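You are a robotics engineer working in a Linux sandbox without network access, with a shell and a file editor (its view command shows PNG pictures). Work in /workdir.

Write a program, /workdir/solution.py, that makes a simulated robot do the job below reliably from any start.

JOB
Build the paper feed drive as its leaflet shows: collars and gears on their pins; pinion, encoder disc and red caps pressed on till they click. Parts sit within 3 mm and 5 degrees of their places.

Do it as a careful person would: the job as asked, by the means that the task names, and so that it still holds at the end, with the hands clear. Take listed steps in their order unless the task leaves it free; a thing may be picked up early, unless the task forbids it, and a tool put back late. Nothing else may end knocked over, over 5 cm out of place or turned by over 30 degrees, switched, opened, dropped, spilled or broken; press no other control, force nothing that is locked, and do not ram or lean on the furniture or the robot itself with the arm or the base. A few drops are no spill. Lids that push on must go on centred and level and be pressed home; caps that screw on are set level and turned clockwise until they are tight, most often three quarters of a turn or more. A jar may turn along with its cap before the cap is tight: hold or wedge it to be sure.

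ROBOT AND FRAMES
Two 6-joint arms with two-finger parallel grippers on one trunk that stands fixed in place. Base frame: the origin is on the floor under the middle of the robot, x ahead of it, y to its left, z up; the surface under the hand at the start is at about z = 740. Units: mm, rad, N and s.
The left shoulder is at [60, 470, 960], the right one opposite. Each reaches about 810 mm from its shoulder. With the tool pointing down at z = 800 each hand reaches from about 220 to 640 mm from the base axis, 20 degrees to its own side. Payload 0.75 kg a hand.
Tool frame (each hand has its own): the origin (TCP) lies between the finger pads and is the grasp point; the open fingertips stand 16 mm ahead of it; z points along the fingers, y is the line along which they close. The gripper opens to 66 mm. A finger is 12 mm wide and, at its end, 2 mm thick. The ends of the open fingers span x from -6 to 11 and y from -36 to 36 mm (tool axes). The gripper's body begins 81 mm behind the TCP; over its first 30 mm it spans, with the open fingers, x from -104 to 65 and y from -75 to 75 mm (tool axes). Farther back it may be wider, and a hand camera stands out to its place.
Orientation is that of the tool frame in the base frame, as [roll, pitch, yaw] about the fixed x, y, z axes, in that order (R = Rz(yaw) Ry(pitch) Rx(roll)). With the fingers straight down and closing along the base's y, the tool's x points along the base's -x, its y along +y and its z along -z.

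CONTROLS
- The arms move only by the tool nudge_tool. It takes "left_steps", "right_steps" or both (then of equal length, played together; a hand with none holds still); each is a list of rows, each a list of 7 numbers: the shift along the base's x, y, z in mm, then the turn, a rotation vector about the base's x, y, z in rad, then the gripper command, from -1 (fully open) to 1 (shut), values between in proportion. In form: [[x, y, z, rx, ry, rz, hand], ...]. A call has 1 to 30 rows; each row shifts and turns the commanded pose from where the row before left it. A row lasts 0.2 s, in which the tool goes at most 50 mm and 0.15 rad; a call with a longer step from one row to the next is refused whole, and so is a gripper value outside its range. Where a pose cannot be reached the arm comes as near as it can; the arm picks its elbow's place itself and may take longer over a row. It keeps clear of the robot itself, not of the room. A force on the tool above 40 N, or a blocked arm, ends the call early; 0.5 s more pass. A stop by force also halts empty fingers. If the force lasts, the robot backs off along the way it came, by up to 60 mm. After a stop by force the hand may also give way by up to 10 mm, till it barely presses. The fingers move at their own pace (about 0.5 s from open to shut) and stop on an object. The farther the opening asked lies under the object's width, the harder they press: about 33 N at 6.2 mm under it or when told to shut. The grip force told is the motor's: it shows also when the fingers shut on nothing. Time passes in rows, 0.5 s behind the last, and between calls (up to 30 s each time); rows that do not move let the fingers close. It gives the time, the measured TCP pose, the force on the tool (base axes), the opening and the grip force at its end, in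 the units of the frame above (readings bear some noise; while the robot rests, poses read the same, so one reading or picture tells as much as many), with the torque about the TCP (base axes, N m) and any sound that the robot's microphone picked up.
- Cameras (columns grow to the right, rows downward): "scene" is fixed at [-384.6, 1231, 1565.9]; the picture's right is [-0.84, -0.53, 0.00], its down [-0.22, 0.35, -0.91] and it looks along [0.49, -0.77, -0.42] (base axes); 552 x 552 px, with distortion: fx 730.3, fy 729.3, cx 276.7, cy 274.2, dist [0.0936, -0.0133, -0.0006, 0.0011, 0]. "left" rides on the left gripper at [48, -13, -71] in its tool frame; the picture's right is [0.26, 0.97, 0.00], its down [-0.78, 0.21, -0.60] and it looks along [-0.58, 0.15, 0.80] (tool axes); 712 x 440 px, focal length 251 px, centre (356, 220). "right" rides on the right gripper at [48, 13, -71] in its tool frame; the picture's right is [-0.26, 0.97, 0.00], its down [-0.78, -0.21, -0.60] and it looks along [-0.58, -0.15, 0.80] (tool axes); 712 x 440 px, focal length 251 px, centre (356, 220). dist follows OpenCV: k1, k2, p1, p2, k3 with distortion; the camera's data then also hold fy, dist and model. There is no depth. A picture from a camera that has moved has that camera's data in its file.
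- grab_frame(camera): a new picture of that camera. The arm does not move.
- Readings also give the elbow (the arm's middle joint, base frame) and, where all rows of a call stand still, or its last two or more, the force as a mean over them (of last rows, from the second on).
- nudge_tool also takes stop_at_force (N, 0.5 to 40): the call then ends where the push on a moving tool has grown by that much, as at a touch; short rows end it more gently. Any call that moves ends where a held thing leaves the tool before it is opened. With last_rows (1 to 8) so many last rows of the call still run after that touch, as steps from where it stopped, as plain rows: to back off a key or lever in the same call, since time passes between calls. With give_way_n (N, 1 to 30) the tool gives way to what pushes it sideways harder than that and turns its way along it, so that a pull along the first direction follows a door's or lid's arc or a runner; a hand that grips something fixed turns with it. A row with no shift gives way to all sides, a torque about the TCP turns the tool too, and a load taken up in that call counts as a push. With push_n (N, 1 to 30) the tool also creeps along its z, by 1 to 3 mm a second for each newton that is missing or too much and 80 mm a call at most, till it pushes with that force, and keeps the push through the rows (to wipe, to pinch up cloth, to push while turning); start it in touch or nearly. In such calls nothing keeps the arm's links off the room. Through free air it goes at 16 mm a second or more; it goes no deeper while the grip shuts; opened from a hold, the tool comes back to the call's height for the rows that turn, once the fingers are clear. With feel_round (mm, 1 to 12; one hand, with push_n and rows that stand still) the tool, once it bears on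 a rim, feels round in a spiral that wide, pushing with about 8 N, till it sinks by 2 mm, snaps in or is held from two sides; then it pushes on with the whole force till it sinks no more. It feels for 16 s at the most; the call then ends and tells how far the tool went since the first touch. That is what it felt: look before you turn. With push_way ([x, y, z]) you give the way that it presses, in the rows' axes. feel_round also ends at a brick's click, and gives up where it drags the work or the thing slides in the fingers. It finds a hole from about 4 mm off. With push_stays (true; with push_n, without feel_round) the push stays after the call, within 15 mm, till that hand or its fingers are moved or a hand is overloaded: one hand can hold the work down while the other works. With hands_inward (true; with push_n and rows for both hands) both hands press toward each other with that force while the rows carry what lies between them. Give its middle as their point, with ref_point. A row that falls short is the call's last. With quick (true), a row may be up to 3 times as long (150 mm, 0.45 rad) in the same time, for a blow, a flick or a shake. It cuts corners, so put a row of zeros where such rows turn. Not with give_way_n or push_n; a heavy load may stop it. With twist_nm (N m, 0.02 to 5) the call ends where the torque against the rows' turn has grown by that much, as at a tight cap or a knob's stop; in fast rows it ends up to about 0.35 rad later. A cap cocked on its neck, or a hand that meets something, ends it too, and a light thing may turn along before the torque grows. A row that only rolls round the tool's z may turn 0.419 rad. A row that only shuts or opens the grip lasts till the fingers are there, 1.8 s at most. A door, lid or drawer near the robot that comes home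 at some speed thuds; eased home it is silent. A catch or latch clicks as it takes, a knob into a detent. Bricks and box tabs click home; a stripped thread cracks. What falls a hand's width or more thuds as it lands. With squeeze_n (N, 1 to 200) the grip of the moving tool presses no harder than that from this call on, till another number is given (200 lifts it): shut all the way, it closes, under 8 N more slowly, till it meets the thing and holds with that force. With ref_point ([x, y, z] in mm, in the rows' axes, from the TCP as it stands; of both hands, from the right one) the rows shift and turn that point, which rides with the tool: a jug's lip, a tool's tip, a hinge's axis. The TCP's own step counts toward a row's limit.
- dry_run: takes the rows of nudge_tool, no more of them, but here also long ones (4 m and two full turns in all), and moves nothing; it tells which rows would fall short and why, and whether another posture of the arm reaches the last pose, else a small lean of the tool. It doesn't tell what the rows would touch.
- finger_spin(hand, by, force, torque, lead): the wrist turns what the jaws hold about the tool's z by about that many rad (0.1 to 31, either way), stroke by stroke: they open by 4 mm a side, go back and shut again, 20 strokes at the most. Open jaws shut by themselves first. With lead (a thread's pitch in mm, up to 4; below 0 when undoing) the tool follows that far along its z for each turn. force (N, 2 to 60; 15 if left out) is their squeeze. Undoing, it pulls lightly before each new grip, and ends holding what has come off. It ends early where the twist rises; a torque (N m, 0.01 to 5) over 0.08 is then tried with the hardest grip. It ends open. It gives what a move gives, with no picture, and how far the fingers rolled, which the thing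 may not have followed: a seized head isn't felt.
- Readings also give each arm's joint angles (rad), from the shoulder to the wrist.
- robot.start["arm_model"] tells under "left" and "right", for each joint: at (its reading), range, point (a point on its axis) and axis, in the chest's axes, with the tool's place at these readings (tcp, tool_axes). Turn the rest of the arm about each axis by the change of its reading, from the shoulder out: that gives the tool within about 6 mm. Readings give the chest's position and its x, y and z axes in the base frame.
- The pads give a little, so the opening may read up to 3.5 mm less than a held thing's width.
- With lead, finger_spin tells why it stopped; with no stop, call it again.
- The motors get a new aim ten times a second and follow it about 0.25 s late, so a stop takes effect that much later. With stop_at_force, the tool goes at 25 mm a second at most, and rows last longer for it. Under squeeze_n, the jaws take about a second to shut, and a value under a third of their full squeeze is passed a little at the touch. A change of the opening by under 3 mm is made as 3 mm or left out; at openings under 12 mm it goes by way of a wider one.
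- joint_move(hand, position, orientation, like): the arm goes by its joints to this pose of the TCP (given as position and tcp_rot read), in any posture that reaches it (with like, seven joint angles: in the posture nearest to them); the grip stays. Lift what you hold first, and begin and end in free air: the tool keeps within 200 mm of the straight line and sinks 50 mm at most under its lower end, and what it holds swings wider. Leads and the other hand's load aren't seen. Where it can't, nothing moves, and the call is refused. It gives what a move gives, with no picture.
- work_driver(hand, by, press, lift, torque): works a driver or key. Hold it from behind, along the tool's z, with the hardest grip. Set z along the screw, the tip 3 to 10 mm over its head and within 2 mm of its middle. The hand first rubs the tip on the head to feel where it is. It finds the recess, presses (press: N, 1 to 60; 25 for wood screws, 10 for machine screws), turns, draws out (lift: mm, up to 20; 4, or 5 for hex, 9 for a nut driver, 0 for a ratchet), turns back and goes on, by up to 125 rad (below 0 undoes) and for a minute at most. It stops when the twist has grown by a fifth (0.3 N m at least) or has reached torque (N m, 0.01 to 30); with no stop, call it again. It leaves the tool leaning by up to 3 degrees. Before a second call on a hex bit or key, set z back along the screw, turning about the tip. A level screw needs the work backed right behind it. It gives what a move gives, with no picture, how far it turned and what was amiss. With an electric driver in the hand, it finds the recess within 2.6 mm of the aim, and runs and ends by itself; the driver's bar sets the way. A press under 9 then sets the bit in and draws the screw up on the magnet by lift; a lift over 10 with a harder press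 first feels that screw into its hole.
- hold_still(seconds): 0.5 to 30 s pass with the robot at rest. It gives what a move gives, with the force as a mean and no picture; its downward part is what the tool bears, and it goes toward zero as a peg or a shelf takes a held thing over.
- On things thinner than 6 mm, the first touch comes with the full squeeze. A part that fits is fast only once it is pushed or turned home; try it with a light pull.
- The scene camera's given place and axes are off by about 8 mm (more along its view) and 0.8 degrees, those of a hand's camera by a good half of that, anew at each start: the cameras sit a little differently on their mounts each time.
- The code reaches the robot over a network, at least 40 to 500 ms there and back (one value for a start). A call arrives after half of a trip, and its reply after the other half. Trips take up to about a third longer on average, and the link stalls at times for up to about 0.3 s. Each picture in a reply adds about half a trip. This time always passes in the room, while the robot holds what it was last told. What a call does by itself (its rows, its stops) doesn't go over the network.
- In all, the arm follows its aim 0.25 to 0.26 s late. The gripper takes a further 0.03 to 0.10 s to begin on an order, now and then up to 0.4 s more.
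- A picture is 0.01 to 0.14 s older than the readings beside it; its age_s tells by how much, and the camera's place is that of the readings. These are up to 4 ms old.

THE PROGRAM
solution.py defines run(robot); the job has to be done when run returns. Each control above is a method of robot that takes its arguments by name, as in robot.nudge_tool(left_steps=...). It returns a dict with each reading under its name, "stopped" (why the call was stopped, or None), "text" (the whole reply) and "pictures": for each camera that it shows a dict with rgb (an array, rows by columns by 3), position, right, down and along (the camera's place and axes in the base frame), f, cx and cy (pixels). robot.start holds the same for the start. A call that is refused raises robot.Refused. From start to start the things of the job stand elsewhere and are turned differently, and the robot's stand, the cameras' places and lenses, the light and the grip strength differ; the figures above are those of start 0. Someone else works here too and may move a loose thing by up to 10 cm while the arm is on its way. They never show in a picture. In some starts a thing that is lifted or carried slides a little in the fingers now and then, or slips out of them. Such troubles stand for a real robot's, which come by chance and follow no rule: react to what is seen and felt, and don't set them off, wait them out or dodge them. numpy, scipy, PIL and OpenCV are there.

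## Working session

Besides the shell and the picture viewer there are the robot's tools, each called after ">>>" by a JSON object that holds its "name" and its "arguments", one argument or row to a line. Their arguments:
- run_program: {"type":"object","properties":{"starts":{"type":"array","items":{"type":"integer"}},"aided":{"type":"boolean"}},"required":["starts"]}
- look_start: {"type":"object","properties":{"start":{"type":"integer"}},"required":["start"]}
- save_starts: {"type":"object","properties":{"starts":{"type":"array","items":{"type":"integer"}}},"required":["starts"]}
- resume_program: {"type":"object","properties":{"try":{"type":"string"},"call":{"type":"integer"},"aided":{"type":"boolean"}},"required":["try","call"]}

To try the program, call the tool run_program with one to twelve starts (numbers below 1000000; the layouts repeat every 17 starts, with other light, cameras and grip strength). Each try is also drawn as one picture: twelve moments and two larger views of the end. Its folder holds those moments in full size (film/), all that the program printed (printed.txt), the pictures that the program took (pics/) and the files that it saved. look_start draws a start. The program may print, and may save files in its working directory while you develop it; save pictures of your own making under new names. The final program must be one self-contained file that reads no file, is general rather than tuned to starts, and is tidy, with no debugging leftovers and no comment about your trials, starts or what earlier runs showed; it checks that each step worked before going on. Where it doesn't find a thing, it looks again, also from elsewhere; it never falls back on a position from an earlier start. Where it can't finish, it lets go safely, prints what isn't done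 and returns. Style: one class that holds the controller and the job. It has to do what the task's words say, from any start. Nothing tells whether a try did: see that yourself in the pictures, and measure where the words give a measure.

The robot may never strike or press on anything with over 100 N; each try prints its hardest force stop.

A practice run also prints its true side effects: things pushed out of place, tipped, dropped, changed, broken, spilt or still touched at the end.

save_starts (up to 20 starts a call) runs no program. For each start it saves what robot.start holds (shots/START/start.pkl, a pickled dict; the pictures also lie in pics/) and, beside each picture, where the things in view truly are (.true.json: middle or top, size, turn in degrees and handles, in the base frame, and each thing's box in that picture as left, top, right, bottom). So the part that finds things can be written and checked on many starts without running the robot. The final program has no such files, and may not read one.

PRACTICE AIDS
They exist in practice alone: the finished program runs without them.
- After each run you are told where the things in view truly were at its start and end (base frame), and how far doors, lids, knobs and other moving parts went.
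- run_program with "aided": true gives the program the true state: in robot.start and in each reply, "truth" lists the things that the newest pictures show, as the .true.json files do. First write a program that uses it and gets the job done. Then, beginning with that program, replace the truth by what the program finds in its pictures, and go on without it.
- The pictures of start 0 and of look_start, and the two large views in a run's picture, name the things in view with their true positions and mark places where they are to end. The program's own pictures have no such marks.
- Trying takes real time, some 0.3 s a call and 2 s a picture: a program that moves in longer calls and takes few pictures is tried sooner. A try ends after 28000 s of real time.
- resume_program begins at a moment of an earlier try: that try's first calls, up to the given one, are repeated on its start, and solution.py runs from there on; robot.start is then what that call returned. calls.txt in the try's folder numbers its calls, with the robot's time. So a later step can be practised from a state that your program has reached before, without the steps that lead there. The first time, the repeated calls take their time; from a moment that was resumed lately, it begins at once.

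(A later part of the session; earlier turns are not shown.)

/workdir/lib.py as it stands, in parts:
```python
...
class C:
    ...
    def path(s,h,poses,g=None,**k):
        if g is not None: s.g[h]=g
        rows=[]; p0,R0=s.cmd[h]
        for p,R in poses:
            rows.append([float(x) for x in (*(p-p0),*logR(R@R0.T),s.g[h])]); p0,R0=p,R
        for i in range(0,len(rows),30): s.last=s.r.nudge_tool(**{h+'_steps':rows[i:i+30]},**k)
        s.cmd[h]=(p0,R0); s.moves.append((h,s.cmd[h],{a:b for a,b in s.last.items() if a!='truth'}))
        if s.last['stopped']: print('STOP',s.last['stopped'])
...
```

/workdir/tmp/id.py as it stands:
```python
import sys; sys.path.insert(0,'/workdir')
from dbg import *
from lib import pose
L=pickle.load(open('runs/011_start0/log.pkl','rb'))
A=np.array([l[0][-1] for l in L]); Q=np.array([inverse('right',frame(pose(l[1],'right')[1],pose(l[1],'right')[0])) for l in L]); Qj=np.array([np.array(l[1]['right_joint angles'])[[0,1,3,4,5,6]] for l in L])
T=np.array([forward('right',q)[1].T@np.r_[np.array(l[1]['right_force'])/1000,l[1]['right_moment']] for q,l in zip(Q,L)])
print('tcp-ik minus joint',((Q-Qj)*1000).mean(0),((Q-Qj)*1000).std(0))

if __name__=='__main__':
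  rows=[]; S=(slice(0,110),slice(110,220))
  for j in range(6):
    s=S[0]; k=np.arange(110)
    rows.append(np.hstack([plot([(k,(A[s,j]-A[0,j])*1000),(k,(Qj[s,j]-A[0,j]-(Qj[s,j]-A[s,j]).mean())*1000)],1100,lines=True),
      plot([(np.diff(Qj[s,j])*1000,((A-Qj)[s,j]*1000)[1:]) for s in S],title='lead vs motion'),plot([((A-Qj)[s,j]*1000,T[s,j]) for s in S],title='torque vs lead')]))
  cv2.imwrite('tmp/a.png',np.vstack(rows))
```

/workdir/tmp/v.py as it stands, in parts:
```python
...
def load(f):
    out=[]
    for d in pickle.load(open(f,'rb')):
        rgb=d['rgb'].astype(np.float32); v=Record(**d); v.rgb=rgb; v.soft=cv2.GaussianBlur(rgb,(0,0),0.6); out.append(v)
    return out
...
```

```bash
cd /workdir && cat runs/021_start82/out.txt | cut -c1-220
```

```text
ADVANCE call 71
PLAN t=141 motor pinion [  0.07 -10.05   9.7 ] left 0.47 [-140.08   96.73    8.99] lean 0.47 [ 0.83  0.59  1.85 -0.8   0.53 -1.57] None 0.0 
      miss l 32 [-0.22  0.89  0.55] [-0.25 -1.02 -0.28]
   look#27 l 126 0.85 [-1.72 -0.3  -1.23] [0.06 0.31 0.2 ]
      miss l 4 [ 1.21 -0.37  1.24] [-6.53 -2.83  2.74]
   look#28 l 46 0.8 [-0.1  -0.04 -0.13] [0.02 0.02 0.04]
      miss l 3 [-1.47 -1.04 -0.26] [ 1.52 -0.14 -0.84]
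      miss l 2 [-1.78 -1.04 -0.36] [ 3.16  2.   -0.91]
      miss l 2 [-0.58  0.56 -0.76] [ 4.76  4.14 -1.99]
      moved [-0.51  0.54 -0.85] F [-2.3  3.3  0. ] load 
   look#29 l 32 0.62 [-0.1   0.01  0.  ] [-0.01  0.   -0.03]
    held 14.2 0.76 [ 0.09  0.34 -0.  ] [-0.  0.]  free 0.81 [-0.06  0.21 -0.65] [-0.21  0.79] at [ 4.03  0.03 12.54]
  thread motor
      miss l 53 [ 1.12  0.21 -0.12] [-0.91  0.04 -2.84]
   look#30 l 294 0.78 [ 1.09  1.6  -0.6 ] [ 0.17 -0.17  0.27]
    held 14.2 0.62 [ 0.17 -0.01  0.02] [-0.06  0.03]  free 0.65 [1.49 0.22 0.77] [  0.02 -10.02] at [ 4.19  0.05 12.6 ]
      miss l 3 [-0.11  0.67 -1.02] [2.18 2.88 1.82]
      moved [ 0.81 -0.26  0.2 ] F [-9.6  7.1 -0.5] load [ 0.28 -9.78 31.89]
      moved [ 0.58 -0.13  1.51] F [ 3.7 -1.2  0.8] load [  0.75 -10.18  25.43]
      moved [ 0.55 -0.64  0.89] F [-10.9   7.1  -0.4] load [  0.61 -10.69  10.59]
  threaded [0.59 1.03 0.91 0.28 0.83 2.49]
      pushed 7 [-2.81  3.89 -1.15] F [ 22.1 -14.8   5.9] 14.2 load [-2.55 -6.7   9.3 ] False
      moved [ 0.18  0.49 -2.9 ] F [13.5 -7.8 -3.6] load 
      miss l 11 [-0.04 -0.52  3.19] [-0.93 -2.19  0.03]
   look#31 l 374 0.67 [0.96 0.03 0.13] [-0.17 -0.02  0.12]
    SEATED motor pinion 0.5 False
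  TOPPRESS
      miss l 9 [-0.73  0.81 -3.1 ] [ 1.52  3.7  -4.99]
   look#32 l 350 0.73 [-0.14 -0.1  -0.28] [-0.04  0.07 -0.04]
      miss l 4 [-1.23  0.86 -1.81] [ 2.57  3.37 -3.32]
      miss l 2 [-0.72  0.06 -0.41] [-0.95  3.54 -4.13]
      moved [ 1.27 -0.51  3.54] F [-12.    8.9   1.5] load 
      pushed 8 [-7.49 12.65 -3.91] F [ 2.  -0.1 13.4] 8.6 load  False
      moved [ 0.44 -0.53 -0.57] F [-6.8  4.3 -2. ] load 
      miss l 10 [ 0.86 -0.55  0.96] [-3.21 -1.06  4.84]
   look#33 l 391 0.66 [ 0.21  0.05 -0.01] [-0.06  0.04 -0.01]
    SEATED motor pinion 0.3 False
TROUBLE the motor pinion is down on its pin but has not clicked
ADVANCE call 107
PLAN t=209 motor pinion [  0.07 -10.05   9.7 ] left 0.49 [  0.07 -10.05  18.7 ] lean 0.4 [0.62 1.06 0.84 0.15 0.9  2.73] [-137.1   96.     0. ] 3.14 -2.0
      miss l 9 [ 0.73  0.61 -0.76] [ 1.16 -1.62  2.76]
   look#34 l 347 0.71 [-0.14 -0.16 -0.13] [0.02 0.03 0.05]
      miss l 5 [ 1.73 -1.42  0.11] [-0.72  1.89  1.77]
   look#35 l 310 0.7 [-0.09  0.1  -0.09] [-0.    0.04  0.01]
      miss l 4 [-0.55  2.23 -4.36] [4.16 2.87 3.49]
      miss l 3 [ 0.27  0.92 -0.07] [1.98 2.5  0.14]
      moved [ 0.24 -1.6   2.19] F [ 5.5 -3.8 -0.2] load 
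   look#36 l 279 0.7 [-0.58 -0.18 -0.1 ] [ 0.04  0.06 -0.03]
    held 14.2 0.62 [ 0.22  0.45 -0.01] [ 0. -0.]  free 0.69 [-0.41  0.25  0.87] [ 0.09 -3.53] at [ 2.66  1.29 10.59]
      miss l 30 [0.21 0.93 1.3 ] [ 0.42  3.53 -8.42]
   look#37 l 358 0.6 [ 1.4  -1.05  1.98] [ 0.13 -0.32 -0.37]
    held 14.2 0.76 [-0.78  1.15  0.05] [0.09 0.07]  free 0.84 [-0.75  1.1   0.43] [0.31 0.61] at [ 3.36  0.14 10.95]
      miss l 4 [ 0.43 -0.56  0.38] [-1.62 -5.05 -2.43]
      moved [ 0.5  -0.17  1.39] F [ 1.  -4.4 -3.6] load [-144.76   95.31   14.15]
      moved [-0.88  0.7   0.23] F [ 1.1  0.7 -1.2] load 
      miss l 6 [-0.16 -0.51  0.89] [-1.75  1.26  3.11]
   look#38 l 414 0.6 [-0.15 -0.04 -0.13] [-0.07  0.04  0.06]
    new motor pinion [-141.99   94.63    7.69] LYING [ 1.    0.03 -0.  ] True 0.8 0.72
ADVANCE call 125
PLAN t=238 motor pinion [  0.07 -10.05   9.7 ] left 0.21 [-141.99   94.63    7.69] lean 0.38 [0.58 0.94 1.12 0.19 1.43 0.58] [-137.1   96.     0. ] -1.57 -0.36
      miss l 18 [0.96 0.26 0.35] [-0.07 -0.79  2.64]
   look#39 l 108 0.68 [-1.7  -0.57 -2.97] [-0.18  0.47  0.26]
      miss l 4 [ 0.18  0.57 -0.09] [-0.68 -2.43  0.13]
   look#40 l 88 0.67 [-0.2   0.04 -0.61] [-0.06  0.04 -0.  ]
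      miss l 3 [ 0.05  1.18 -0.72] [ 0.89 -0.17 -0.94]
      moved [-0.02  1.03 -1.49] F [ 5.7 -3.9 -3. ] load 
   look#41 l 76 0.73 [-0.15 -0.07 -0.33] [-0.03  0.01 -0.03]
    SLID 14.2 0.68 [-0.4  -0.22 -0.09] [-0.  0.]  free 0.84 [ 0.76 -0.09 -0.32] [-0.19  3.24] at [ 5.98 -0.91  7.58]
      miss l 24 [-0.15 -0.5   0.26] [-3.23  2.54 -1.95]
   look#42 l 384 0.58 [ 2.3  -1.56  4.81] [-0.13 -0.65 -0.21]
    held 14.2 0.9 [-0.2  -0.02 -0.03] [-0.06  0.12]  free 0.92 [-0.16  0.06  0.22] [-0.09  3.53] at [ 5.92 -0.89  7.78]
      miss l 5 [ 0.45 -0.82  0.5 ] [-7.64  2.78  0.42]
      moved [-0.24  1.23  0.95] F [ 1.7 -2.5 -0.6] load [-140.36   96.71    1.75]
      moved [ 0.07 -0.18  0.67] F [ 3.6 -3.5 -3.1] load 
      miss l 6 [ 0.17  0.26 -0.15] [ 0.88 -3.22  2.18]
   look#43 l 439 0.59 [ 0.01 -0.16  0.16] [-0.04 -0.02 -0.06]
    new motor pinion [-140.19   97.15    9.  ] up True 0.95 0.69
ADVANCE call 141
PLAN t=266 motor pinion [  0.07 -10.05   9.7 ] left 0.47 [-140.19   97.15    9.  ] lean 0.47 [ 0.83  0.59  1.86 -0.8   0.53 -1.57] None 0.0 
      miss l 32 [0.27 0.77 1.22] [-1.11 -0.91 -2.15]
   look#44 l 124 0.82 [-2.02  0.38 -0.6 ] [0.13 0.3  0.15]
      miss l 4 [ 0.58 -1.96 -0.11] [-0.09 -0.66 -3.97]
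   look#45 l 51 0.81 [-0.13 -0.07 -0.26] [ 0.03  0.02 -0.03]
      miss l 4 [ 0.5   1.27 -0.56] [-3.62 -0.57  2.17]
      moved [-1.54 -0.1  -1.28] F [-1.   1.4 -3.7] load 
   look#46 l 33 0.65 [-0.04  0.01  0.  ] [-0.    0.   -0.01]
    held 14.2 0.83 [ 0.22  0.1  -0.05] [ 0. -0.]  free 0.86 [ 0.28 -0.06 -1.05] [-0.06 -1.14] at [ 5.29 -0.03 12.72]
  thread motor
      miss l 53 [ 0.02 -1.26  3.06] [-1.15  2.64 -1.23]
   look#47 l 298 0.77 [ 1.86  1.13 -1.08] [-0.01 -0.13  0.47]
    held 13.9 0.71 [ 0.18 -0.09  0.02] [-0.02  0.04]  free 0.72 [ 0.78 -0.12 -0.16] [ 0.03 -4.66] at [ 5.46  0.06 12.78]
      miss l 3 [ 1.05 -1.34  3.43] [-3.89 -1.4  -2.05]
      miss l 3 [-0.74  0.35 -0.97] [ 1.91  2.63 -0.45]
      miss l 2 [ 1.06 -0.95  0.83] [-4.01 -5.53  2.64]
      miss l 2 [-0.14  0.35 -2.27] [0.55 0.9  3.97]
      moved [ 0.66 -0.08  1.08] F [ 0.8 -1.4 -0.5] load [ 0.09 -9.72 32.82]
      moved [ 0.64 -0.1   0.4 ] F [-3.9  2.4 -0.5] load [  0.73 -10.11  25.21]
      moved [0.13 0.08 1.6 ] F [ 9.6 -5.8 -0.8] load [ 0.23 -9.98 11.31]
  threaded [0.59 1.03 0.92 0.27 0.83 2.49]
      pushed 7 [ 1.64 -0.72 -0.47] F [-25.4  14.4  12.3] 13.9 load [  2.03 -10.78  10.94] False
Traceback (most recent call last):
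  File "solution.py", line 1540, in run
    try: s.build()
         ~~~~~~~^^
  File "solution.py", line 1556, in build
    if not s.fitted: s.advance(0)
                     ~~~~~~~~~^^^
  File "solution.py", line 1516, in advance
    s.say('ADVANCE call',s.robot.calls); super().advance(failures)
                                         ~~~~~~~~~~~~~~~^^^^^^^^^^
  File "solution.py", line 1437, in advance
    self.mount(plan.arm, pin, seat)
    ~~~~~~~~~~^^^^^^^^^^^^^^^^^^^^^
  File "solution.py", line 1370, in mount
    self.press(arm, (7, 12, 16, 19, 22))
    ~~~~~~~~~~^^^^^^^^^^^^^^^^^^^^^^^^^^
  File "solution.py", line 1334, in press
    if self.clicked or np.linalg.norm((arm.read - start)[:2, 3]) > 4 or self.push(arm, force):
                                                                        ~~~~~~~~~^^^^^^^^^^^^
  File "solution.py", line 1507, in push
    pose=s.tool(arm); r=super().push(arm,force); s.say('      pushed',force,(s.tool(arm)-pose)[:3,3],'F',arm.force,round(arm.opening,1),'load',s.load_at(arm) if arm.load else '',s.clicked); return r
                        ~~~~~~~~~~~~^^^^^^^^^^^
  File "solution.py", line 909, in push
    return self.send(arm, aims + aims[-1:] * 2)
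           ~~~~~~~~~^^^^^^^^^^^^^^^^^^^^^^^^^^^
  File "solution.py", line 804, in send
    raise RuntimeError(f"the {kind} slipped out of the fingers")
RuntimeError: the motor pinion slipped out of the fingers

END 311.6 0
```

View /workdir/runs/021_start82/film.png

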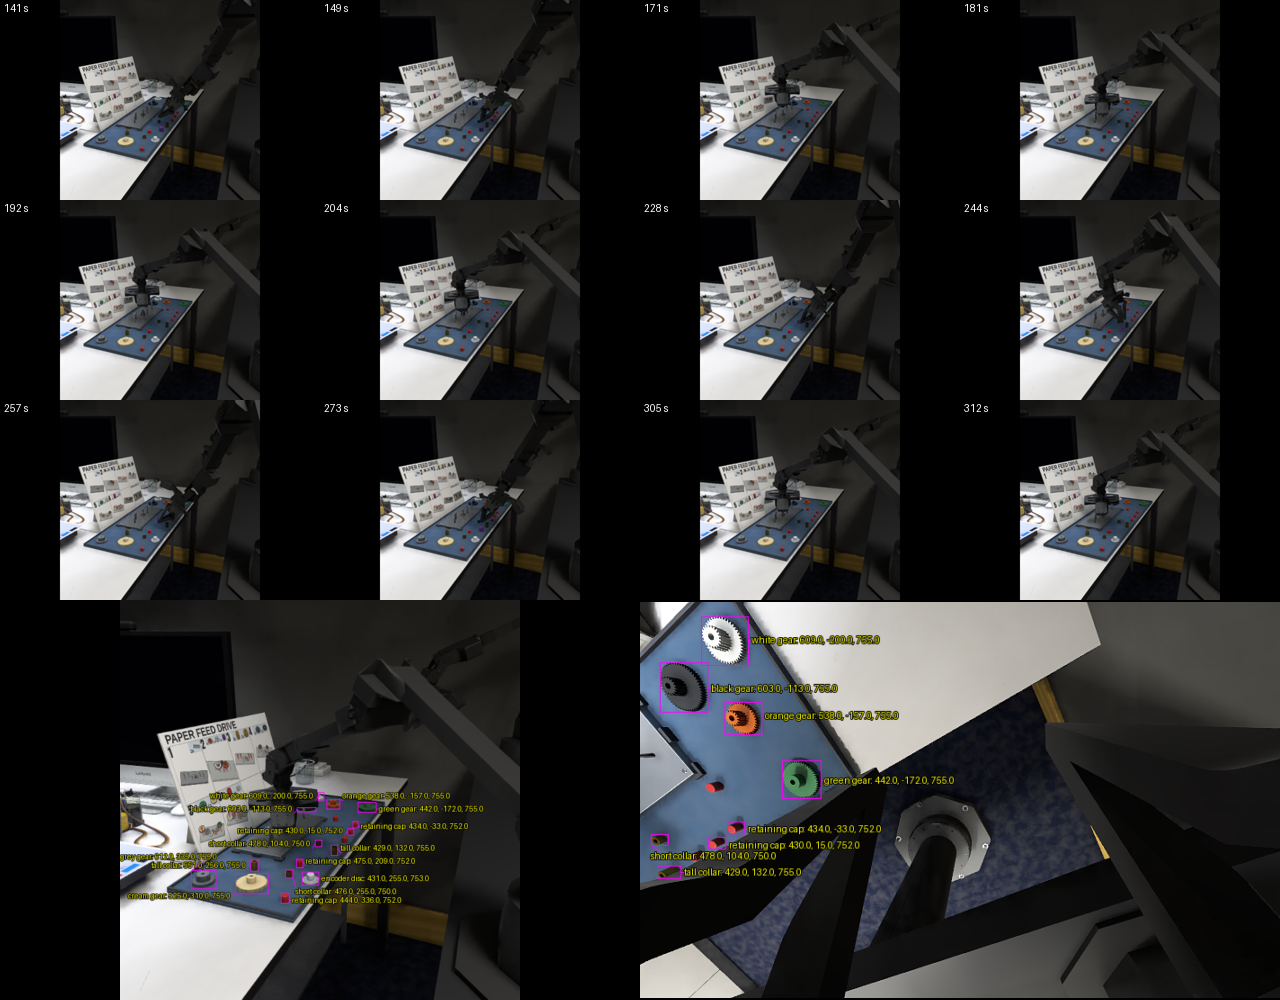

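```bash
cd /workdir && ls runs/011* runs/012* runs/015* runs/016_start0 2>/dev/null | head -60; sed -n 1,40p tmp/id2.py; head -30 runs/021_start82/calls.txt | cut -c1-200
```

```text
runs/011_start0:
calls.txt
film
film.png
log.pkl
out.txt
pics
printed.txt
solution.py

runs/012_start0:
calls.txt
d01.png
d02.png
d03.png
d04.png
d05.png
d06.png
d07.png
d08.png
film
film.png
out.txt
pics
printed.txt
solution.py

runs/015_start17:
calls.txt
film
film.png
out.txt
pics
printed.txt
solution.py
views.pkl

runs/015_start21:
calls.txt
d01.jpg
d02.jpg
d03.jpg
d04.jpg
film
film.png
out.txt
pics
printed.txt
solution.py
views.pkl

runs/015_start33:
calls.txt
film
film.png
out.txt
pics
printed.txt
solution.py
views.pkl
import sys; sys.path.insert(0,'/workdir/tmp')
from id import *
from scipy.optimize import least_squares
N=len(L); half=np.arange(N)>=110
def sim(j,p,one=True):
    out=np.zeros(N)
    for k in range(N):
        if k in(0,110): out[k]=Q[k,j]; continue
        d,b=(p[0],p[1]) if k<110 else (p[2],p[3]); q=Q[k-1,j]; a=A[k,j]-d
        dt=L[k][1]['time']-L[k-1][1]['time']
        q=np.clip(q,a-b,a+b); q+=(a-q)*(1-np.exp(-abs(p[4])*dt)); out[k]=q
    return out
R=[]
for j in range(6):
    m=[(A-Q)[s,j].mean() for s in (~half,half)]
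    f=least_squares(lambda p:(sim(j,p)-Q[:,j])*1000,[m[0],.003,m[1],.003,.05],x_scale=[.01,.01,.01,.01,.1]); R.append(-f.fun)
    print(j,f.x[:4]*1000,f.x[4],'rms',f.fun.std(),'null rms',f.fun[9::10].std(),'lag1',np.corrcoef(f.fun[1:],f.fun[:-1])[0,1])
R=np.array(R).T; print(np.corrcoef(R.T))
X=np.array([forward('right',q)[1]@r/1000 for q,r in zip(Q,R)]); u=np.array([.7,.7,0]); print('tcp noise radial,tang,z',(X[:,:3]@u).std(),(X[:,:3]@[-.7,.7,0]).std(),X[:,2].std(),X[:,3:].std(0)*1000)
for n in (1,2,3,4,5,6): k=np.array([len(l[0])==n for l in L]); print(n,k.sum(),R[k].std(0))
rest=np.array([sum(np.allclose(a,l[0][-1]) for a in l[0])-1 for l in L])
for n in (0,1,2): print('rest',n,R[rest==n].std(0))
dA=np.r_[np.zeros((1,6)),np.diff(A,axis=0)]*1000; dA[110]=0
for j in range(6): 
    z=(dA[:,j]==0)&(np.abs(dA).sum(1)>0); print(j,'unchanged aim: motion',(np.diff(Q[:,j])*1000)[z[1:]].std(), 'regress',np.linalg.lstsq(dA,R[:,j],rcond=None)[0])
E=np.array([Rotation.from_matrix(forward('right',a)[0][:3,:3]).as_euler('xyz') for a in A]); Pp=np.array([forward('right',a)[0][:3,3] for a in A])
for name,V,qs in (('euler',E,np.linspace(.003,.03,3000)),('joint',A,np.linspace(.003,.03,3000)),('pos',Pp,np.linspace(.8,6,3000))):
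  for i in range(V.shape[1]):
    Z=np.exp(2j*np.pi*V[:,i][None]/qs[:,None]); c=np.abs(Z@(R/R.std(0)))/N; a,b=np.unravel_index(c.argmax(),c.shape); print(name,i,round(qs[a],4),b,round(c.max(),2))
1 6.7 s nudge_tool
2 8.5 s nudge_tool
3 15.2 s nudge_tool
4 17.2 s nudge_tool
5 20.7 s nudge_tool
6 20.8 s grab_frame
7 23.7 s nudge_tool
8 23.8 s grab_frame
9 27.1 s nudge_tool
10 27.2 s grab_frame
11 27.7 s grab_frame
12 33.4 s nudge_tool
13 33.5 s grab_frame
14 36.6 s nudge_tool
15 36.7 s grab_frame
16 39.7 s nudge_tool
17 39.8 s grab_frame
18 42.7 s nudge_tool
19 42.8 s grab_frame
20 45.9 s nudge_tool
21 46.0 s grab_frame
22 51.4 s nudge_tool
23 54.8 s nudge_tool
24 55.0 s grab_frame
25 55.4 s grab_frame
26 59.7 s nudge_tool
27 59.8 s grab_frame
28 63.0 s nudge_tool
29 63.2 s grab_frame
30 66.1 s nudge_tool
```

```bash
cd /workdir && cat tmp/id.py | head -20; cat > tmp/wr.py <<'E'
import sys,pickle; sys.path.insert(0,'/workdir')
from core import *
np.set_printoptions(precision=2,suppress=True,linewidth=170)
L=pickle.load(open('runs/011_start0/log.pkl','rb'))
print(type(L),len(L)); 
if isinstance(L,tuple): L=L[1]
print(L[0][1].keys())
for l in L[5:25]:
    r=l[1]; print(r['right_force'],r['right_moment'])
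E
python3 tmp/wr.py
```

```text
import sys; sys.path.insert(0,'/workdir')
from dbg import *
from lib import pose
L=pickle.load(open('runs/011_start0/log.pkl','rb'))
A=np.array([l[0][-1] for l in L]); Q=np.array([inverse('right',frame(pose(l[1],'right')[1],pose(l[1],'right')[0])) for l in L]); Qj=np.array([np.array(l[1]['right_joint angles'])[[0,1,3,4,5,6]] for l in L])
T=np.array([forward('right',q)[1].T@np.r_[np.array(l[1]['right_force'])/1000,l[1]['right_moment']] for q,l in zip(Q,L)])
print('tcp-ik minus joint',((Q-Qj)*1000).mean(0),((Q-Qj)*1000).std(0))

if __name__=='__main__':
  rows=[]; S=(slice(0,110),slice(110,220))
  for j in range(6):
    s=S[0]; k=np.arange(110)
    rows.append(np.hstack([plot([(k,(A[s,j]-A[0,j])*1000),(k,(Qj[s,j]-A[0,j]-(Qj[s,j]-A[s,j]).mean())*1000)],1100,lines=True),
      plot([(np.diff(Qj[s,j])*1000,((A-Qj)[s,j]*1000)[1:]) for s in S],title='lead vs motion'),plot([((A-Qj)[s,j]*1000,T[s,j]) for s in S],title='torque vs lead')]))
  cv2.imwrite('tmp/a.png',np.vstack(rows))
<class 'list'> 220
dict_keys(['time', 'right_position', 'right_tcp_rot', 'right_force', 'right_moment', 'right_grip_width', 'right_grip_force', 'right_joint angles', 'right_elbow', "right joints allow a turn about the tool's z of"])
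[-8.1, -7.5, 0.8] [0.01, -0.01, 0.06]
[14.7, 14.7, -5.5] [-0.21, 0.09, -0.04]
[15.0, 14.7, -4.1] [-0.09, 0.17, -0.1]
[8.8, 9.1, -5.1] [0.16, -0.14, 0.05]
[8.3, 7.5, -5.7] [0.11, -0.06, 0.02]
[4.8, 3.5, -6.7] [-0.07, -0.02, 0.02]
[-1.8, -1.1, -6.7] [0.19, -0.25, 0.09]
[7.5, 7.6, -1.6] [0.02, -0.1, 0.03]
[5.2, 4.1, 0.3] [0.17, -0.21, 0.09]
[7.0, 8.3, 0.9] [-0.14, 0.23, -0.07]
[-5.3, -6.1, -0.3] [-0.15, 0.21, -0.11]
[-8.5, -8.3, -2.6] [0.21, -0.17, 0.09]
[-6.5, -7.0, 1.0] [-0.17, 0.2, -0.08]
[-11.6, -11.7, 1.2] [0.25, -0.11, 0.04]
[-11.3, -11.7, 2.6] [0.25, -0.18, 0.12]
[5.3, 4.8, -1.7] [0.16, -0.05, 0.04]
[0.9, 1.0, 0.7] [-0.17, -0.01, 0.01]
[5.4, 5.3, 2.2] [-0.2, 0.22, -0.1]
[7.0, 7.7, 0.3] [-0.14, 0.15, -0.09]
[-1.0, -0.1, -2.2] [-0.28, 0.08, -0.01]
```

```bash
cd /workdir && for r in 019_start82 020_start82; do echo == $r; grep -n -A14 "def push" runs/$r/solution.py | head -18; grep -n -A14 "def press(" runs/$r/solution.py | head -16; done; grep -n -B1 -A8 "threaded" runs/020_start82/out.txt | cut -c1-200 | head -60; grep -n -A12 "TOPPRESS" runs/020_start82/out.txt | cut -c1-200 | head -40
```

```text
== 019_start82
897:    def push(self, arm, pose, force):
898-        """Bears straight down with a force while the tool is at a pose: each joint's aim lies off by its torque."""
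899-        q = self.joints(arm, pose)
900-        torque = -force * forward(arm.hand, q)[1][2]
901-        aim = self.aim_for(arm, q, np.clip(torque / 200, -1, 1)) + torque / STIFFNESS
902-        aims = self.timed(arm, [inverse(arm.hand, arm.aim), aim], 8)
903-        return self.send(arm, aims + aims[-1:] * 2)
904-
905-    def ease(self, arm):
906-        """Takes the force off and leaves the tool where it is."""
907-        eased = self.aim_for(arm, inverse(arm.hand, arm.read))
908-        self.send(arm, self.timed(arm, [inverse(arm.hand, arm.aim), eased], 15))
909-
910-    def set_grip(self, arm, opening):
911-        arm.grip = float(np.clip(1 - opening / 33, -1, 1))
--
1482:    def push(s,arm,pose,force):
1483-        r=super().push(arm,pose,force); s.say('      pushed',force,(s.tool(arm)-pose)[:3,3],'F',arm.force,round(arm.opening,1),'load',s.load_at(arm) if arm.load else '',s.clicked); return r
1320:    def press(self, arm, pose, forces):
1321-        """Pushes down at a pose, harder and harder, until something clicks or the tool slides off."""
1322-        for force in forces:
1323-            off = (self.tool(arm) - pose)[:3, 3]
1324-            if self.clicked or np.hypot(*off[:2]) > 4 or self.push(arm, raised(pose, off[2]), force):
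1325-                break
1326-        self.ease(arm)
1327-
1328-    def press_on_top(self, arm, part, height, like, forces):
1329-        """Presses a part down its pin with the fingertips, on both sides of the pin if that stands out."""
1330-        top = part.pose[:3, 3] + UP * (height + height_of(part.kind))
1331-        pose = frame(like[:3, :3], top - like[:3, :3] @ FINGER_HULLS[0][1])
1332-        arm.grip = 1 - 14 / 33
1333-        self.travel(arm, raised(pose, 16))
1334-        self.look(arm)
== 020_start82grep: runs/020_start82/out.txt: No such file or directory
grep: runs/020_start82/out.txt: No such file or directory
```

```bash
cd /workdir && grep -h -E "pushed|snap|PLAN" runs/017_start1/out.txt runs/017_start2/out.txt | cut -c1-170 | head -90; grep -n -A14 "def push" runs/017_start1/solution.py old/main2.py | head -30
```

```text
PLAN t=59 motor pinion [  0.07 -10.05   9.7 ] ('left', np.float64(0.51), array([-149.13,  203.58,    8.98]), np.float64(0.47), array([ 0.9 ,  0.5 ,  2.05, -0.84,  0.66, -
   | EVENT None ['heard: snap']
PLAN t=105 orange gear [-11.14 -34.03   9.7 ] ('right', np.float64(0.22), array([ -97.47, -208.39,    9.  ]), np.float64(0.47), array([ 0.84,  0.58,  1.86, -0.74,  0.58, 
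PLAN t=145 white gear [-12.75  17.72   9.7 ] ('right', np.float64(0.19), array([-111.29, -272.79,    8.99]), np.float64(0.63), array([ 0.81,  0.49,  2.17, -1.37,  0.51, -
PLAN t=183 short collar [ 5.52 49.33  9.7 ] ('left', np.float64(0.43), array([-133.32,   66.63,    4.49]), np.float64(0.33), array([ 0.93,  0.64,  1.73, -0.37,  0.52, -2.
PLAN t=226 short collar [  3.11 -58.74   9.7 ] ('left', np.float64(0.53), array([-101.58,  260.11,    4.5 ]), np.float64(0.56), array([ 0.73,  0.5 ,  2.14, -1.21,  0.54, 
PLAN t=266 tall collar [ -9.36 -93.07   9.7 ] ('right', np.float64(0.18), array([-149.81,   26.67,    8.97]), np.float64(0.47), array([ 1.12,  0.91,  1.19, -0.41,  0.72, 
PLAN t=311 tall collar [-7.24 84.64  9.7 ] ('left', np.float64(0.3), array([-91.59, 316.35,   2.99]), np.float64(0.47), array([ 0.55,  0.66,  1.74, -0.5 ,  1.04, -0.72]),
PLAN t=358 grey gear [  3.11 -58.74  18.7 ] ('left', np.float64(0.18), array([ 37.22, 255.91,   9.01]), np.float64(0.56), array([ 0.53,  0.71,  1.64, -0.88,  0.58, -1.56]
PLAN t=388 black gear [ 5.52 49.33 18.7 ] ('right', np.float64(0.08), array([  10.86, -176.68,    9.  ]), np.float64(0.47), array([ 0.68,  0.77,  1.47, -0.44,  0.54, -2.2
PLAN t=419 black gear [ 5.52 49.33 18.7 ] ('left', np.float64(0.21), array([-96.74, -63.71,   9.  ]), np.float64(0.47), array([ 1.03,  0.93,  1.16, -0.41,  0.69, -2.34]),
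PLAN t=432 black gear [ 5.52 49.33 18.7 ] ('left', np.float64(0.13), array([ -94.59, -124.83,    9.01]), np.float64(0.56), array([ 1.07,  1.07,  0.91, -0.36,  0.67, -2.53
PLAN t=472 green gear [ -9.36 -93.07  27.7 ] ('right', np.float64(0.17), array([  42.97, -275.72,    9.01]), np.float64(0.47), array([ 0.52,  0.74,  1.54, -0.54,  0.57, -
PLAN t=505 cream gear [-7.24 84.64 27.7 ] ('left', np.float64(0.17), array([ 25.06, 180.99,   8.99]), np.float64(0.47), array([ 0.61,  0.74,  1.54, -0.6 ,  0.57, -1.98]),
PLAN t=525 cream gear [-7.24 84.64 27.7 ] ('left', np.float64(0.02), array([ 25.6 , 180.5 ,   8.99]), np.float64(0.47), array([ 0.61,  0.75,  1.54, -0.6 ,  0.57, -1.98]),
PLAN t=556 retaining cap [-11.14 -34.03  28.7 ] ('left', np.float64(0.13), array([-138.58,  -39.86,    5.99]), np.float64(0.47), array([ 1.07,  0.8 ,  1.43, -0.5 ,  0.55,
   | EVENT None ['heard: snap']
PLAN t=589 retaining cap [-12.75  17.72  28.7 ] ('left', np.float64(0.12), array([-108.53,  -16.81,    6.  ]), np.float64(0.47), array([ 1.01,  0.8 ,  1.44, -0.5 ,  0.55,
   | EVENT None ['heard: snap']
PLAN t=624 retaining cap [ 5.52 49.33 37.7 ] ('left', np.float64(0.15), array([-76.96,  44.94,   5.98]), np.float64(0.47), array([ 0.92,  0.75,  1.54, -0.61,  0.56, -1.98
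   | EVENT None ['heard: snap']
PLAN t=661 retaining cap [  3.11 -58.74  37.7 ] ('left', np.float64(0.26), array([-143.53, -150.78,    6.  ]), np.float64(0.56), array([ 1.15,  1.06,  0.93, -0.37,  0.66,
   | EVENT None ['heard: snap']
PLAN t=698 retaining cap [ -9.36 -93.07  46.7 ] ('left', np.float64(0.31), array([-86.67,  92.92,   5.99]), np.float64(0.63), array([ 0.95,  0.68,  1.78, -1.13,  0.55, -1
   | EVENT None ['heard: snap']
PLAN t=733 retaining cap [-7.24 84.64 46.7 ] ('left', np.float64(0.19), array([-104.  ,  204.66,    5.99]), np.float64(0.47), array([ 0.79,  0.53,  2.02, -0.92,  0.53, -1
   | EVENT None ['heard: snap']
PLAN t=767 encoder disc [  0.07 -10.05  27.7 ] ('left', np.float64(0.23), array([-146.95,  265.36,    7.01]), np.float64(0.47), array([ 0.78,  0.43,  2.23, -1.02,  0.54, 
   | EVENT None ['heard: snap']
PLAN t=82 motor pinion [  0.07 -10.05   9.7 ] ('left', np.float64(0.63), array([-156.24,  -17.01,    8.99]), np.float64(0.47), array([ 1.04,  0.86,  1.28, -0.51,  0.79, -
PLAN t=146 orange gear [-11.14 -34.03   9.7 ] ('right', np.float64(0.29), array([-107.98, -295.64,    8.99]), np.float64(0.56), array([ 0.7 ,  0.57,  1.95, -1.04,  0.56, 
PLAN t=198 white gear [-12.75  17.72   9.7 ] ('right', np.float64(1.16), array([ -21.64, -203.33,    9.  ]), np.float64(0.63), array([ 0.72,  0.81,  1.48, -0.91,  0.61, -
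PLAN t=261 short collar [ 5.52 49.33  9.7 ] ('left', np.float64(0.49), array([-82.65,  55.62,   4.49]), np.float64(0.47), array([ 0.81,  0.78,  1.46, -0.43,  0.52, -2.26]
PLAN t=303 short collar [  3.11 -58.74   9.7 ] ('right', np.float64(0.89), array([-121.79,   18.35,    4.49]), np.float64(0.63), array([ 1.04,  0.97,  1.15, -0.65,  0.54,
PLAN t=356 tall collar [ -9.36 -93.07   9.7 ] ('left', np.float64(0.06), array([-83.49, 201.43,   8.98]), np.float64(0.47), array([ 0.65,  0.61,  1.81, -0.71,  0.51, -1.6
PLAN t=400 tall collar [ -9.36 -93.07   9.7 ] ('right', np.float64(0.16), array([-136.61,  -16.66,    9.  ]), np.float64(0.47), array([ 1.  ,  0.89,  1.24, -0.41,  0.62, 
PLAN t=446 tall collar [-7.24 84.64  9.7 ] ('left', np.float64(0.19), array([-137.83,  109.65,    8.98]), np.float64(0.47), array([ 0.86,  0.63,  1.77, -0.69,  0.52, -1.7
PLAN t=493 grey gear [  3.11 -58.74  18.7 ] ('left', np.float64(0.96), array([-33.36, 261.58,   9.01]), np.float64(0.63), array([ 0.54,  0.66,  1.79, -1.06,  0.53, -1.34]
PLAN t=534 black gear [ 5.52 49.33 18.7 ] ('right', np.float64(0.15), array([-115.46, -217.87,    9.01]), np.float64(0.47), array([ 0.78,  0.61,  1.82, -0.78,  0.51, -1.6
PLAN t=572 black gear [ 5.52 49.33 18.7 ] ('left', np.float64(0.25), array([-96.89, -79.67,   9.  ]), np.float64(0.47), array([ 0.94,  1.05,  0.89, -0.2 ,  0.75, -2.67]),
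PLAN t=629 green gear [ -9.36 -93.07  27.7 ] ('right', np.float64(0.16), array([  30.82, -268.6 ,    9.01]), np.float64(0.47), array([ 0.5 ,  0.82,  1.39, -0.46,  0.56, -
PLAN t=671 cream gear [-7.24 84.64 27.7 ] ('left', np.float64(0.16), array([ 16.61, 179.2 ,   9.03]), np.float64(0.47), array([ 0.53,  0.81,  1.39, -0.41,  0.55, -2.31]),
PLAN t=715 retaining cap [-11.14 -34.03  28.7 ] ('left', np.float64(0.25), array([-88.97,  10.46,   5.99]), np.float64(0.56), array([ 0.91,  0.86,  1.34, -0.62,  0.58, -1
   | EVENT None ['heard: snap']
PLAN t=760 retaining cap [-12.75  17.72  28.7 ] ('left', np.float64(0.12), array([-116.05,  -39.64,    6.  ]), np.float64(0.47), array([ 0.93,  0.89,  1.23, -0.27,  0.58,
   | EVENT None ['heard: snap']
PLAN t=798 retaining cap [ 5.52 49.33 37.7 ] ('left', np.float64(0.16), array([-146.04,  -58.63,    6.  ]), np.float64(0.47), array([ 1.01,  0.9 ,  1.21, -0.35,  0.63, -2
   | EVENT None ['heard: snap']
PLAN t=843 retaining cap [  3.11 -58.74  37.7 ] ('left', np.float64(0.58), array([-78.16, 105.46,   6.  ]), np.float64(0.63), array([ 0.83,  0.75,  1.62, -0.95,  0.56, -1
   | EVENT None ['heard: snap']
PLAN t=890 retaining cap [ -9.36 -93.07  46.7 ] ('right', np.float64(0.65), array([ -14.04, -147.58,    6.  ]), np.float64(0.47), array([ 0.66,  0.86,  1.32, -0.23,  0.5 
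   | EVENT None ['heard: snap']
PLAN t=936 retaining cap [-7.24 84.64 46.7 ] ('left', np.float64(0.33), array([-152.94,   67.45,    5.99]), np.float64(0.47), array([ 0.95,  0.7 ,  1.64, -0.63,  0.63, -1
   | EVENT None ['heard: snap']
PLAN t=988 encoder disc [  0.07 -10.05  27.7 ] ('left', np.float64(0.23), array([-145.78,  224.08,    7.02]), np.float64(0.47), array([ 0.74,  0.53,  2.  , -0.8 ,  0.58, 
   | EVENT stopped in row 3 (left hand): the force on the tool passed its limit at 40 N (the readings are from after the stop); the commanded pose is now the measured one
```

```bash
cd /workdir && grep -n -E "pushed|TOPPRESS|EVENT|threaded|SEATED|moved" runs/019_start82/out.txt | cut -c1-190 | sed -n 1,70p; echo; grep -B6 -A1 "heard: snap" runs/017_start1/out.txt runs/017_start2/out.txt runs/017_start0/out.txt -h | grep -E "moved|snap|press" | cut -c1-150 | head -70
```

```text
1:   | EVENT ["left joints allow a turn about the tool's z of: [0.698, -5.236]"]
2:   | EVENT ["left joints allow a turn about the tool's z of: [0.524, -5.411]"]
4:   | EVENT ["right joints allow a turn about the tool's z of: [5.061, -0.873]"]
5:   | EVENT ["right joints allow a turn about the tool's z of: [5.411, -0.524]"]
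8:   | EVENT ["right joints allow a turn about the tool's z of: [5.411, -0.524]"]
10:   | EVENT ["right joints allow a turn about the tool's z of: [5.411, -0.698]"]
12:   | EVENT ["right joints allow a turn about the tool's z of: [5.585, -0.349]"]
29:   | EVENT ["right joints allow a turn about the tool's z of: [4.887, -1.222]"]
34:   | EVENT ["right joints allow a turn about the tool's z of: [4.538, -1.396]"]
37:   | EVENT ["right joints allow a turn about the tool's z of: [5.061, -1.047]"]
40:   | EVENT ["right joints allow a turn about the tool's z of: [4.712, -1.222]"]
44:   | EVENT ["right joints allow a turn about the tool's z of: [5.061, -0.873]"]
49:   | EVENT ["right joints allow a turn about the tool's z of: [5.411, -0.524]"]
51:   | EVENT ["left joints allow a turn about the tool's z of: [0.524, -5.411]"]
60:   | EVENT ["left joints allow a turn about the tool's z of: [1.396, -4.712]"]
65:   | EVENT ["left joints allow a turn about the tool's z of: [1.745, -4.363]"]
68:   | EVENT ["left joints allow a turn about the tool's z of: [1.396, -4.712]"]
71:   | EVENT ["left joints allow a turn about the tool's z of: [1.745, -4.189]"]
74:   | EVENT ["left joints allow a turn about the tool's z of: [1.396, -4.538]"]
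79:   | EVENT ["left joints allow a turn about the tool's z of: [4.014, -1.92]"]
80:   | EVENT ["left joints allow a turn about the tool's z of: [4.014, -1.92]"]
83:   | EVENT ["left joints allow a turn about the tool's z of: [4.189, -1.92]"]
86:   | EVENT ["left joints allow a turn about the tool's z of: [4.189, -1.92]"]
88:   | EVENT ["left joints allow a turn about the tool's z of: [4.189, -1.92]"]
90:   | EVENT ["left joints allow a turn about the tool's z of: [4.189, -1.92]"]
91:      moved [ 1.73 -0.53  2.74] F [-8.5  1.1  0.9] load 
92:   | EVENT ['left_mean force: [-7.57, 1.81, -0.13]', 'right_mean force: [-0.36, 0.45, 0.07]', "left joints allow a turn about the tool's z of: [4.189, -1.92]"]
95:   | EVENT ["left joints allow a turn about the tool's z of: [3.491, -2.443]"]
99:   | EVENT ["left joints allow a turn about the tool's z of: [3.665, -2.443]"]
101:   | EVENT ["left joints allow a turn about the tool's z of: [3.665, -2.443]"]
102:      moved [-0.34  0.09  0.6 ] F [ 2.8 -2.5 -1.1] load [-128.62   94.3     6.6 ]
103:   | EVENT ['left_mean force: [-1.53, 0.84, -0.1]', 'right_mean force: [-0.27, 0.3, -0.11]', "left joints allow a turn about the tool's z of: [3.665, -2.443]"]
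104:   | EVENT ["left joints allow a turn about the tool's z of: [3.665, -2.443]"]
105:      moved [-0.11  0.39 -2.7 ] F [ 9.7 -7.9 -4.3] load 
106:   | EVENT ["left joints allow a turn about the tool's z of: [3.491, -2.443]"]
112:   | EVENT ["left joints allow a turn about the tool's z of: [0.873, -5.236]"]
113:   | EVENT ["left joints allow a turn about the tool's z of: [0.873, -5.236]"]
116:   | EVENT ["left joints allow a turn about the tool's z of: [0.698, -5.236]"]
119:   | EVENT ["left joints allow a turn about the tool's z of: [0.873, -5.236]"]
121:   | EVENT ["left joints allow a turn about the tool's z of: [0.873, -5.236]"]
122:      moved [-1.89 -0.09 -1.84] F [-0.7  0.7 -3.4] load 
123:   | EVENT ['left_mean force: [0.61, 0.2, -0.6]', 'right_mean force: [-0.26, 0.03, 0.03]', "left joints allow a turn about the tool's z of: [0.873, -5.236]"]
126:   | EVENT ["left joints allow a turn about the tool's z of: [4.363, -1.745]"]
127:   | EVENT ["left joints allow a turn about the tool's z of: [5.236, -0.698]"]
131:   | EVENT ["left joints allow a turn about the tool's z of: [5.236, -0.698]"]
133:   | EVENT ["left joints allow a turn about the tool's z of: [5.236, -0.698]"]
134:      moved [0.26 1.15 1.63] F [-2.4  2.1  1.1] load [-139.86   96.62    2.42]
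135:   | EVENT ['left_mean force: [-0.08, -0.45, -0.43]', 'right_mean force: [-0.09, 0.27, -0.4]', "left joints allow a turn about the tool's z of: [5.236, -0.698]"]
136:   | EVENT ["left joints allow a turn about the tool's z of: [5.236, -0.873]"]
137:      moved [-0.06 -1.04 -1.38] F [ 1.5 -2.7 -3. ] load 
138:   | EVENT ["left joints allow a turn about the tool's z of: [5.061, -0.873]"]
144:   | EVENT ["left joints allow a turn about the tool's z of: [1.222, -4.712]"]
145:   | EVENT ["left joints allow a turn about the tool's z of: [1.222, -4.712]"]
148:   | EVENT ["left joints allow a turn about the tool's z of: [1.396, -4.712]"]
151:   | EVENT ["left joints allow a turn about the tool's z of: [1.396, -4.538]"]
153:   | EVENT ["left joints allow a turn about the tool's z of: [1.396, -4.538]"]
154:      moved [ 0.33  1.04 -0.87] F [ 1.9 -2.7 -1. ] load 
155:   | EVENT ['left_mean force: [-1.35, 2.08, -0.1]', 'right_mean force: [-0.02, 0.55, -0.16]', "left joints allow a turn about the tool's z of: [1.396, -4.538]"]
159:   | EVENT ["left joints allow a turn about the tool's z of: [3.665, -2.269]"]
160:   | EVENT ["left joints allow a turn about the tool's z of: [5.585, -0.524]"]
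164:   | EVENT ["left joints allow a turn about the tool's z of: [5.585, -0.524]"]
166:   | EVENT ["left joints allow a turn about the tool's z of: [5.411, -0.524]"]
167:      moved [-0.03  0.07  0.42] F [ 1.2 -1.7 -3.6] load [-0.54 -9.52 32.15]
168:   | EVENT ["left joints allow a turn about the tool's z of: [5.411, -0.524]"]
169:      moved [ 0.32 -0.21  2.29] F [-2.1  1.8 -0.3] load [  0.47 -10.35  26.5 ]
170:   | EVENT ["left joints allow a turn about the tool's z of: [5.411, -0.524]"]
171:      moved [ 0.76 -0.74 -0.1 ] F [-3.3  1.6 -2.1] load [  0.84 -10.79  10.4 ]
172:  threaded [0.59 1.04 0.9  0.28 0.83 2.49]
173:   | EVENT ['left_mean force: [-0.47, -0.22, 10.15]', 'right_mean force: [-0.14, 0.16, 0.27]', "left joints allow a turn about the tool's z of: [5.411, -0.524]"]
174:      pushed 8 [ 0.2  -0.13 -0.69] F [-1.6  0.9 10.8] 14.2 load [  0.25 -10.22   9.72] False

      moved [ 0.38 -0.17  0.22] F [ 0.6 -0.5  0. ] load [-0.22 -9.73 31.92]
      moved [0.3  0.1  1.75] F [-1.7  2.7  1.4] load [ 0.36 -9.91 11.44]
   | EVENT None ['heard: snap']
      moved [ 0.69  0.52 -0.03] F [ 3.2 -3.6 -1.6] load [-11.   -32.95  31.67]
      moved [0.65 0.01 1.26] F [ 2.4 -3.2  0. ] load [-10.43 -34.02  30.01]
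   | EVENT None ['heard: snap']
      moved [ 0.39 -0.16 -0.07] F [-6.1  6.8 -1.1] load [-12.95  18.1   31.63]
      moved [-0.29  0.1   0.02] F [-3.7  2.7 -1.4] load [-13.03  17.85  28.72]
   | EVENT None ['heard: snap']
      moved [-0.31  0.28  1.95] F [-5.8  6.2 -1.4] load [ 4.6  50.1  42.65]
      moved [-0.52  0.1   0.65] F [-4.9  3.1 -1.6] load [ 4.98 49.43 38.34]
   | EVENT None ['heard: snap']
      moved [ 0.52 -1.18  3.25] F [ 6.9 -9.7  0. ] load [  3.13 -59.38  43.99]
      moved [ 0.98 -1.99  5.35] F [-6.9  8.2  1.7] load [  4.18 -60.82  43.12]
   | EVENT None ['heard: snap']
      moved [0.08 0.25 0.24] F [ 2.1 -2.2 -1.7] load [ -9.81 -92.19  49.93]
      moved [ 0.78 -0.42  4.55] F [ 2.5 -4.  -0.6] load [ -8.51 -93.56  51.34]
   | EVENT None ['heard: snap']
      moved [-0.4  -0.92  1.36] F [-2.7  3.1 -0.7] load [-8.32 84.13 51.05]
      moved [ 0.76 -0.8   3.62] F [-2.   2.7  3.2] load [-6.45 83.82 50.35]
   | EVENT None ['heard: snap']
      moved [ 0.38  0.15 -0.55] F [ 3.1 -3.  -1.7] load [-0.13 -9.33 31.15]
      moved [ 0.41 -0.08  1.84] F [ 4.2 -6.   2.3] load [  0.51 -10.12  29.56]
   | EVENT None ['heard: snap']
      moved [ 0.26 -1.39  0.79] F [ 11.  -11.1  -1.7] load [-11.49 -34.91  32.49]
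      moved [-0.5  -0.5  -0.03] F [ 12.5 -13.3  -2.9] load [-11.66 -34.6   28.69]
   | EVENT None ['heard: snap']
      moved [ 0.02  0.36 -0.05] F [-7.5  7.  -1.6] load [-13.34  18.62  31.65]
      moved [ 0.67 -0.21  1.41] F [ 5.8 -4.7  1.3] load [-12.09  17.5   30.11]
   | EVENT None ['heard: snap']
      moved [-0.17 -0.49  2.49] F [-8.4  6.3  0.4] load [ 4.75 49.29 43.22]
      moved [-0.06 -0.17  0.75] F [-6.4  4.7 -1.6] load [ 5.41 49.14 38.42]
   | EVENT None ['heard: snap']
      moved [ 0.12 -0.07 -0.78] F [ 16.8 -17.1  -2.2] load [  2.7  -58.24  39.95]
      moved [-0.47  0.08  2.4 ] F [-10.4  10.5   0. ] load [  2.68 -58.68  40.14]
   | EVENT None ['heard: snap']
      moved [1.22 1.74 2.79] F [12.3 12.4  0.1] load [ -8.63 -91.7   52.57]
      moved [1.2  1.84 5.68] F [-3.  -3.   1.1] load [ -8.01 -91.06  52.48]
   | EVENT None ['heard: snap']
      moved [ 0.63 -0.57  0.78] F [ 1.2  0.3 -2.1] load [-7.23 84.5  50.5 ]
      moved [ 0.67 -0.32  1.49] F [ 2.2 -0.9 -0.1] load [-6.52 84.33 48.22]
   | EVENT None ['heard: snap']
      moved [0.34 0.18 1.06] F [-7.7  7.8 -3.2] load [-0.15 -9.43 32.8 ]
      moved [0.64 0.05 2.87] F [ 10.8 -10.2   3.6] load [  0.75 -10.04  30.6 ]
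   | EVENT stopped in row 3 (left hand): the force on the tool passed its limit at 40 N (the readings are from after the stop); the commanded pose is 
      moved [0.49 0.03 0.08] F [-2.4  2.  -2.9] load [ 0.02 -9.48 31.8 ]
      moved [ 0.26 -0.48  3.36] F [-14.2  14.7   1.7] load [  0.29 -10.5   13.04]
   | EVENT None ['heard: snap']
      moved [ 0.05 -1.47  2.98] F [ 6.1 -8.7 -2. ] load [-10.91 -34.44  34.74]
      moved [ 0.02 -0.73  1.48] F [  8.7 -12.6  -1.9] load [-11.06 -34.84  30.24]
   | EVENT None ['heard: snap']
      moved [ 0.69  0.15 -0.59] F [ 10.2 -12.6  -2.3] load [-12.54  18.46  31.14]
      moved [0.4  0.04 1.41] F [ 6.6 -7.1 -0.7] load [-12.34  17.8   30.11]
   | EVENT None ['heard: snap']
      moved [1.39 0.48 2.73] F [ 1.6 -1.3  0.6] load [ 6.4  50.34 43.46]
      moved [-0.42 -0.23 -0.37] F [ 3.5 -3.8 -1.2] load [ 5.08 49.1  37.32]
   | EVENT None ['heard: snap']
      moved [0.59 0.51 1.5 ] F [ 4.2  3.1 -2.5] load [  3.15 -58.68  42.24]
      moved [0.48 0.18 1.13] F [-2.9 -3.6 -1.1] load [  3.6  -58.58  38.83]
   | EVENT None ['heard: snap']
      moved [0.6  0.26 1.17] F [-3.2 -3.6 -1.3] load [ -9.34 -93.31  50.9 ]
      moved [ 0.09  0.2  -0.02] F [-2.5 -2.4 -3.1] load [ -9.24 -92.9   46.7 ]
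   | EVENT None ['heard: snap']
      moved [0.09 0.2  1.36] F [-3.6  3.6 -0.7] load [-7.67 85.33 51.12]
      moved [-0.53  0.05  0.77] F [-2.5  3.3 -1.7] load [-7.74 84.7  47.48]
   | EVENT None ['heard: snap']
      moved [ 0.85 -0.23  1.1 ] F [-6.8  7.8 -1.1] load [ -0.29 -10.34  32.82]
      moved [ 0.53 -1.01  1.19] F [ 12.  -14.3   0.1] load [  0.63 -11.04  28.9 ]
   | EVENT None ['heard: snap']
```

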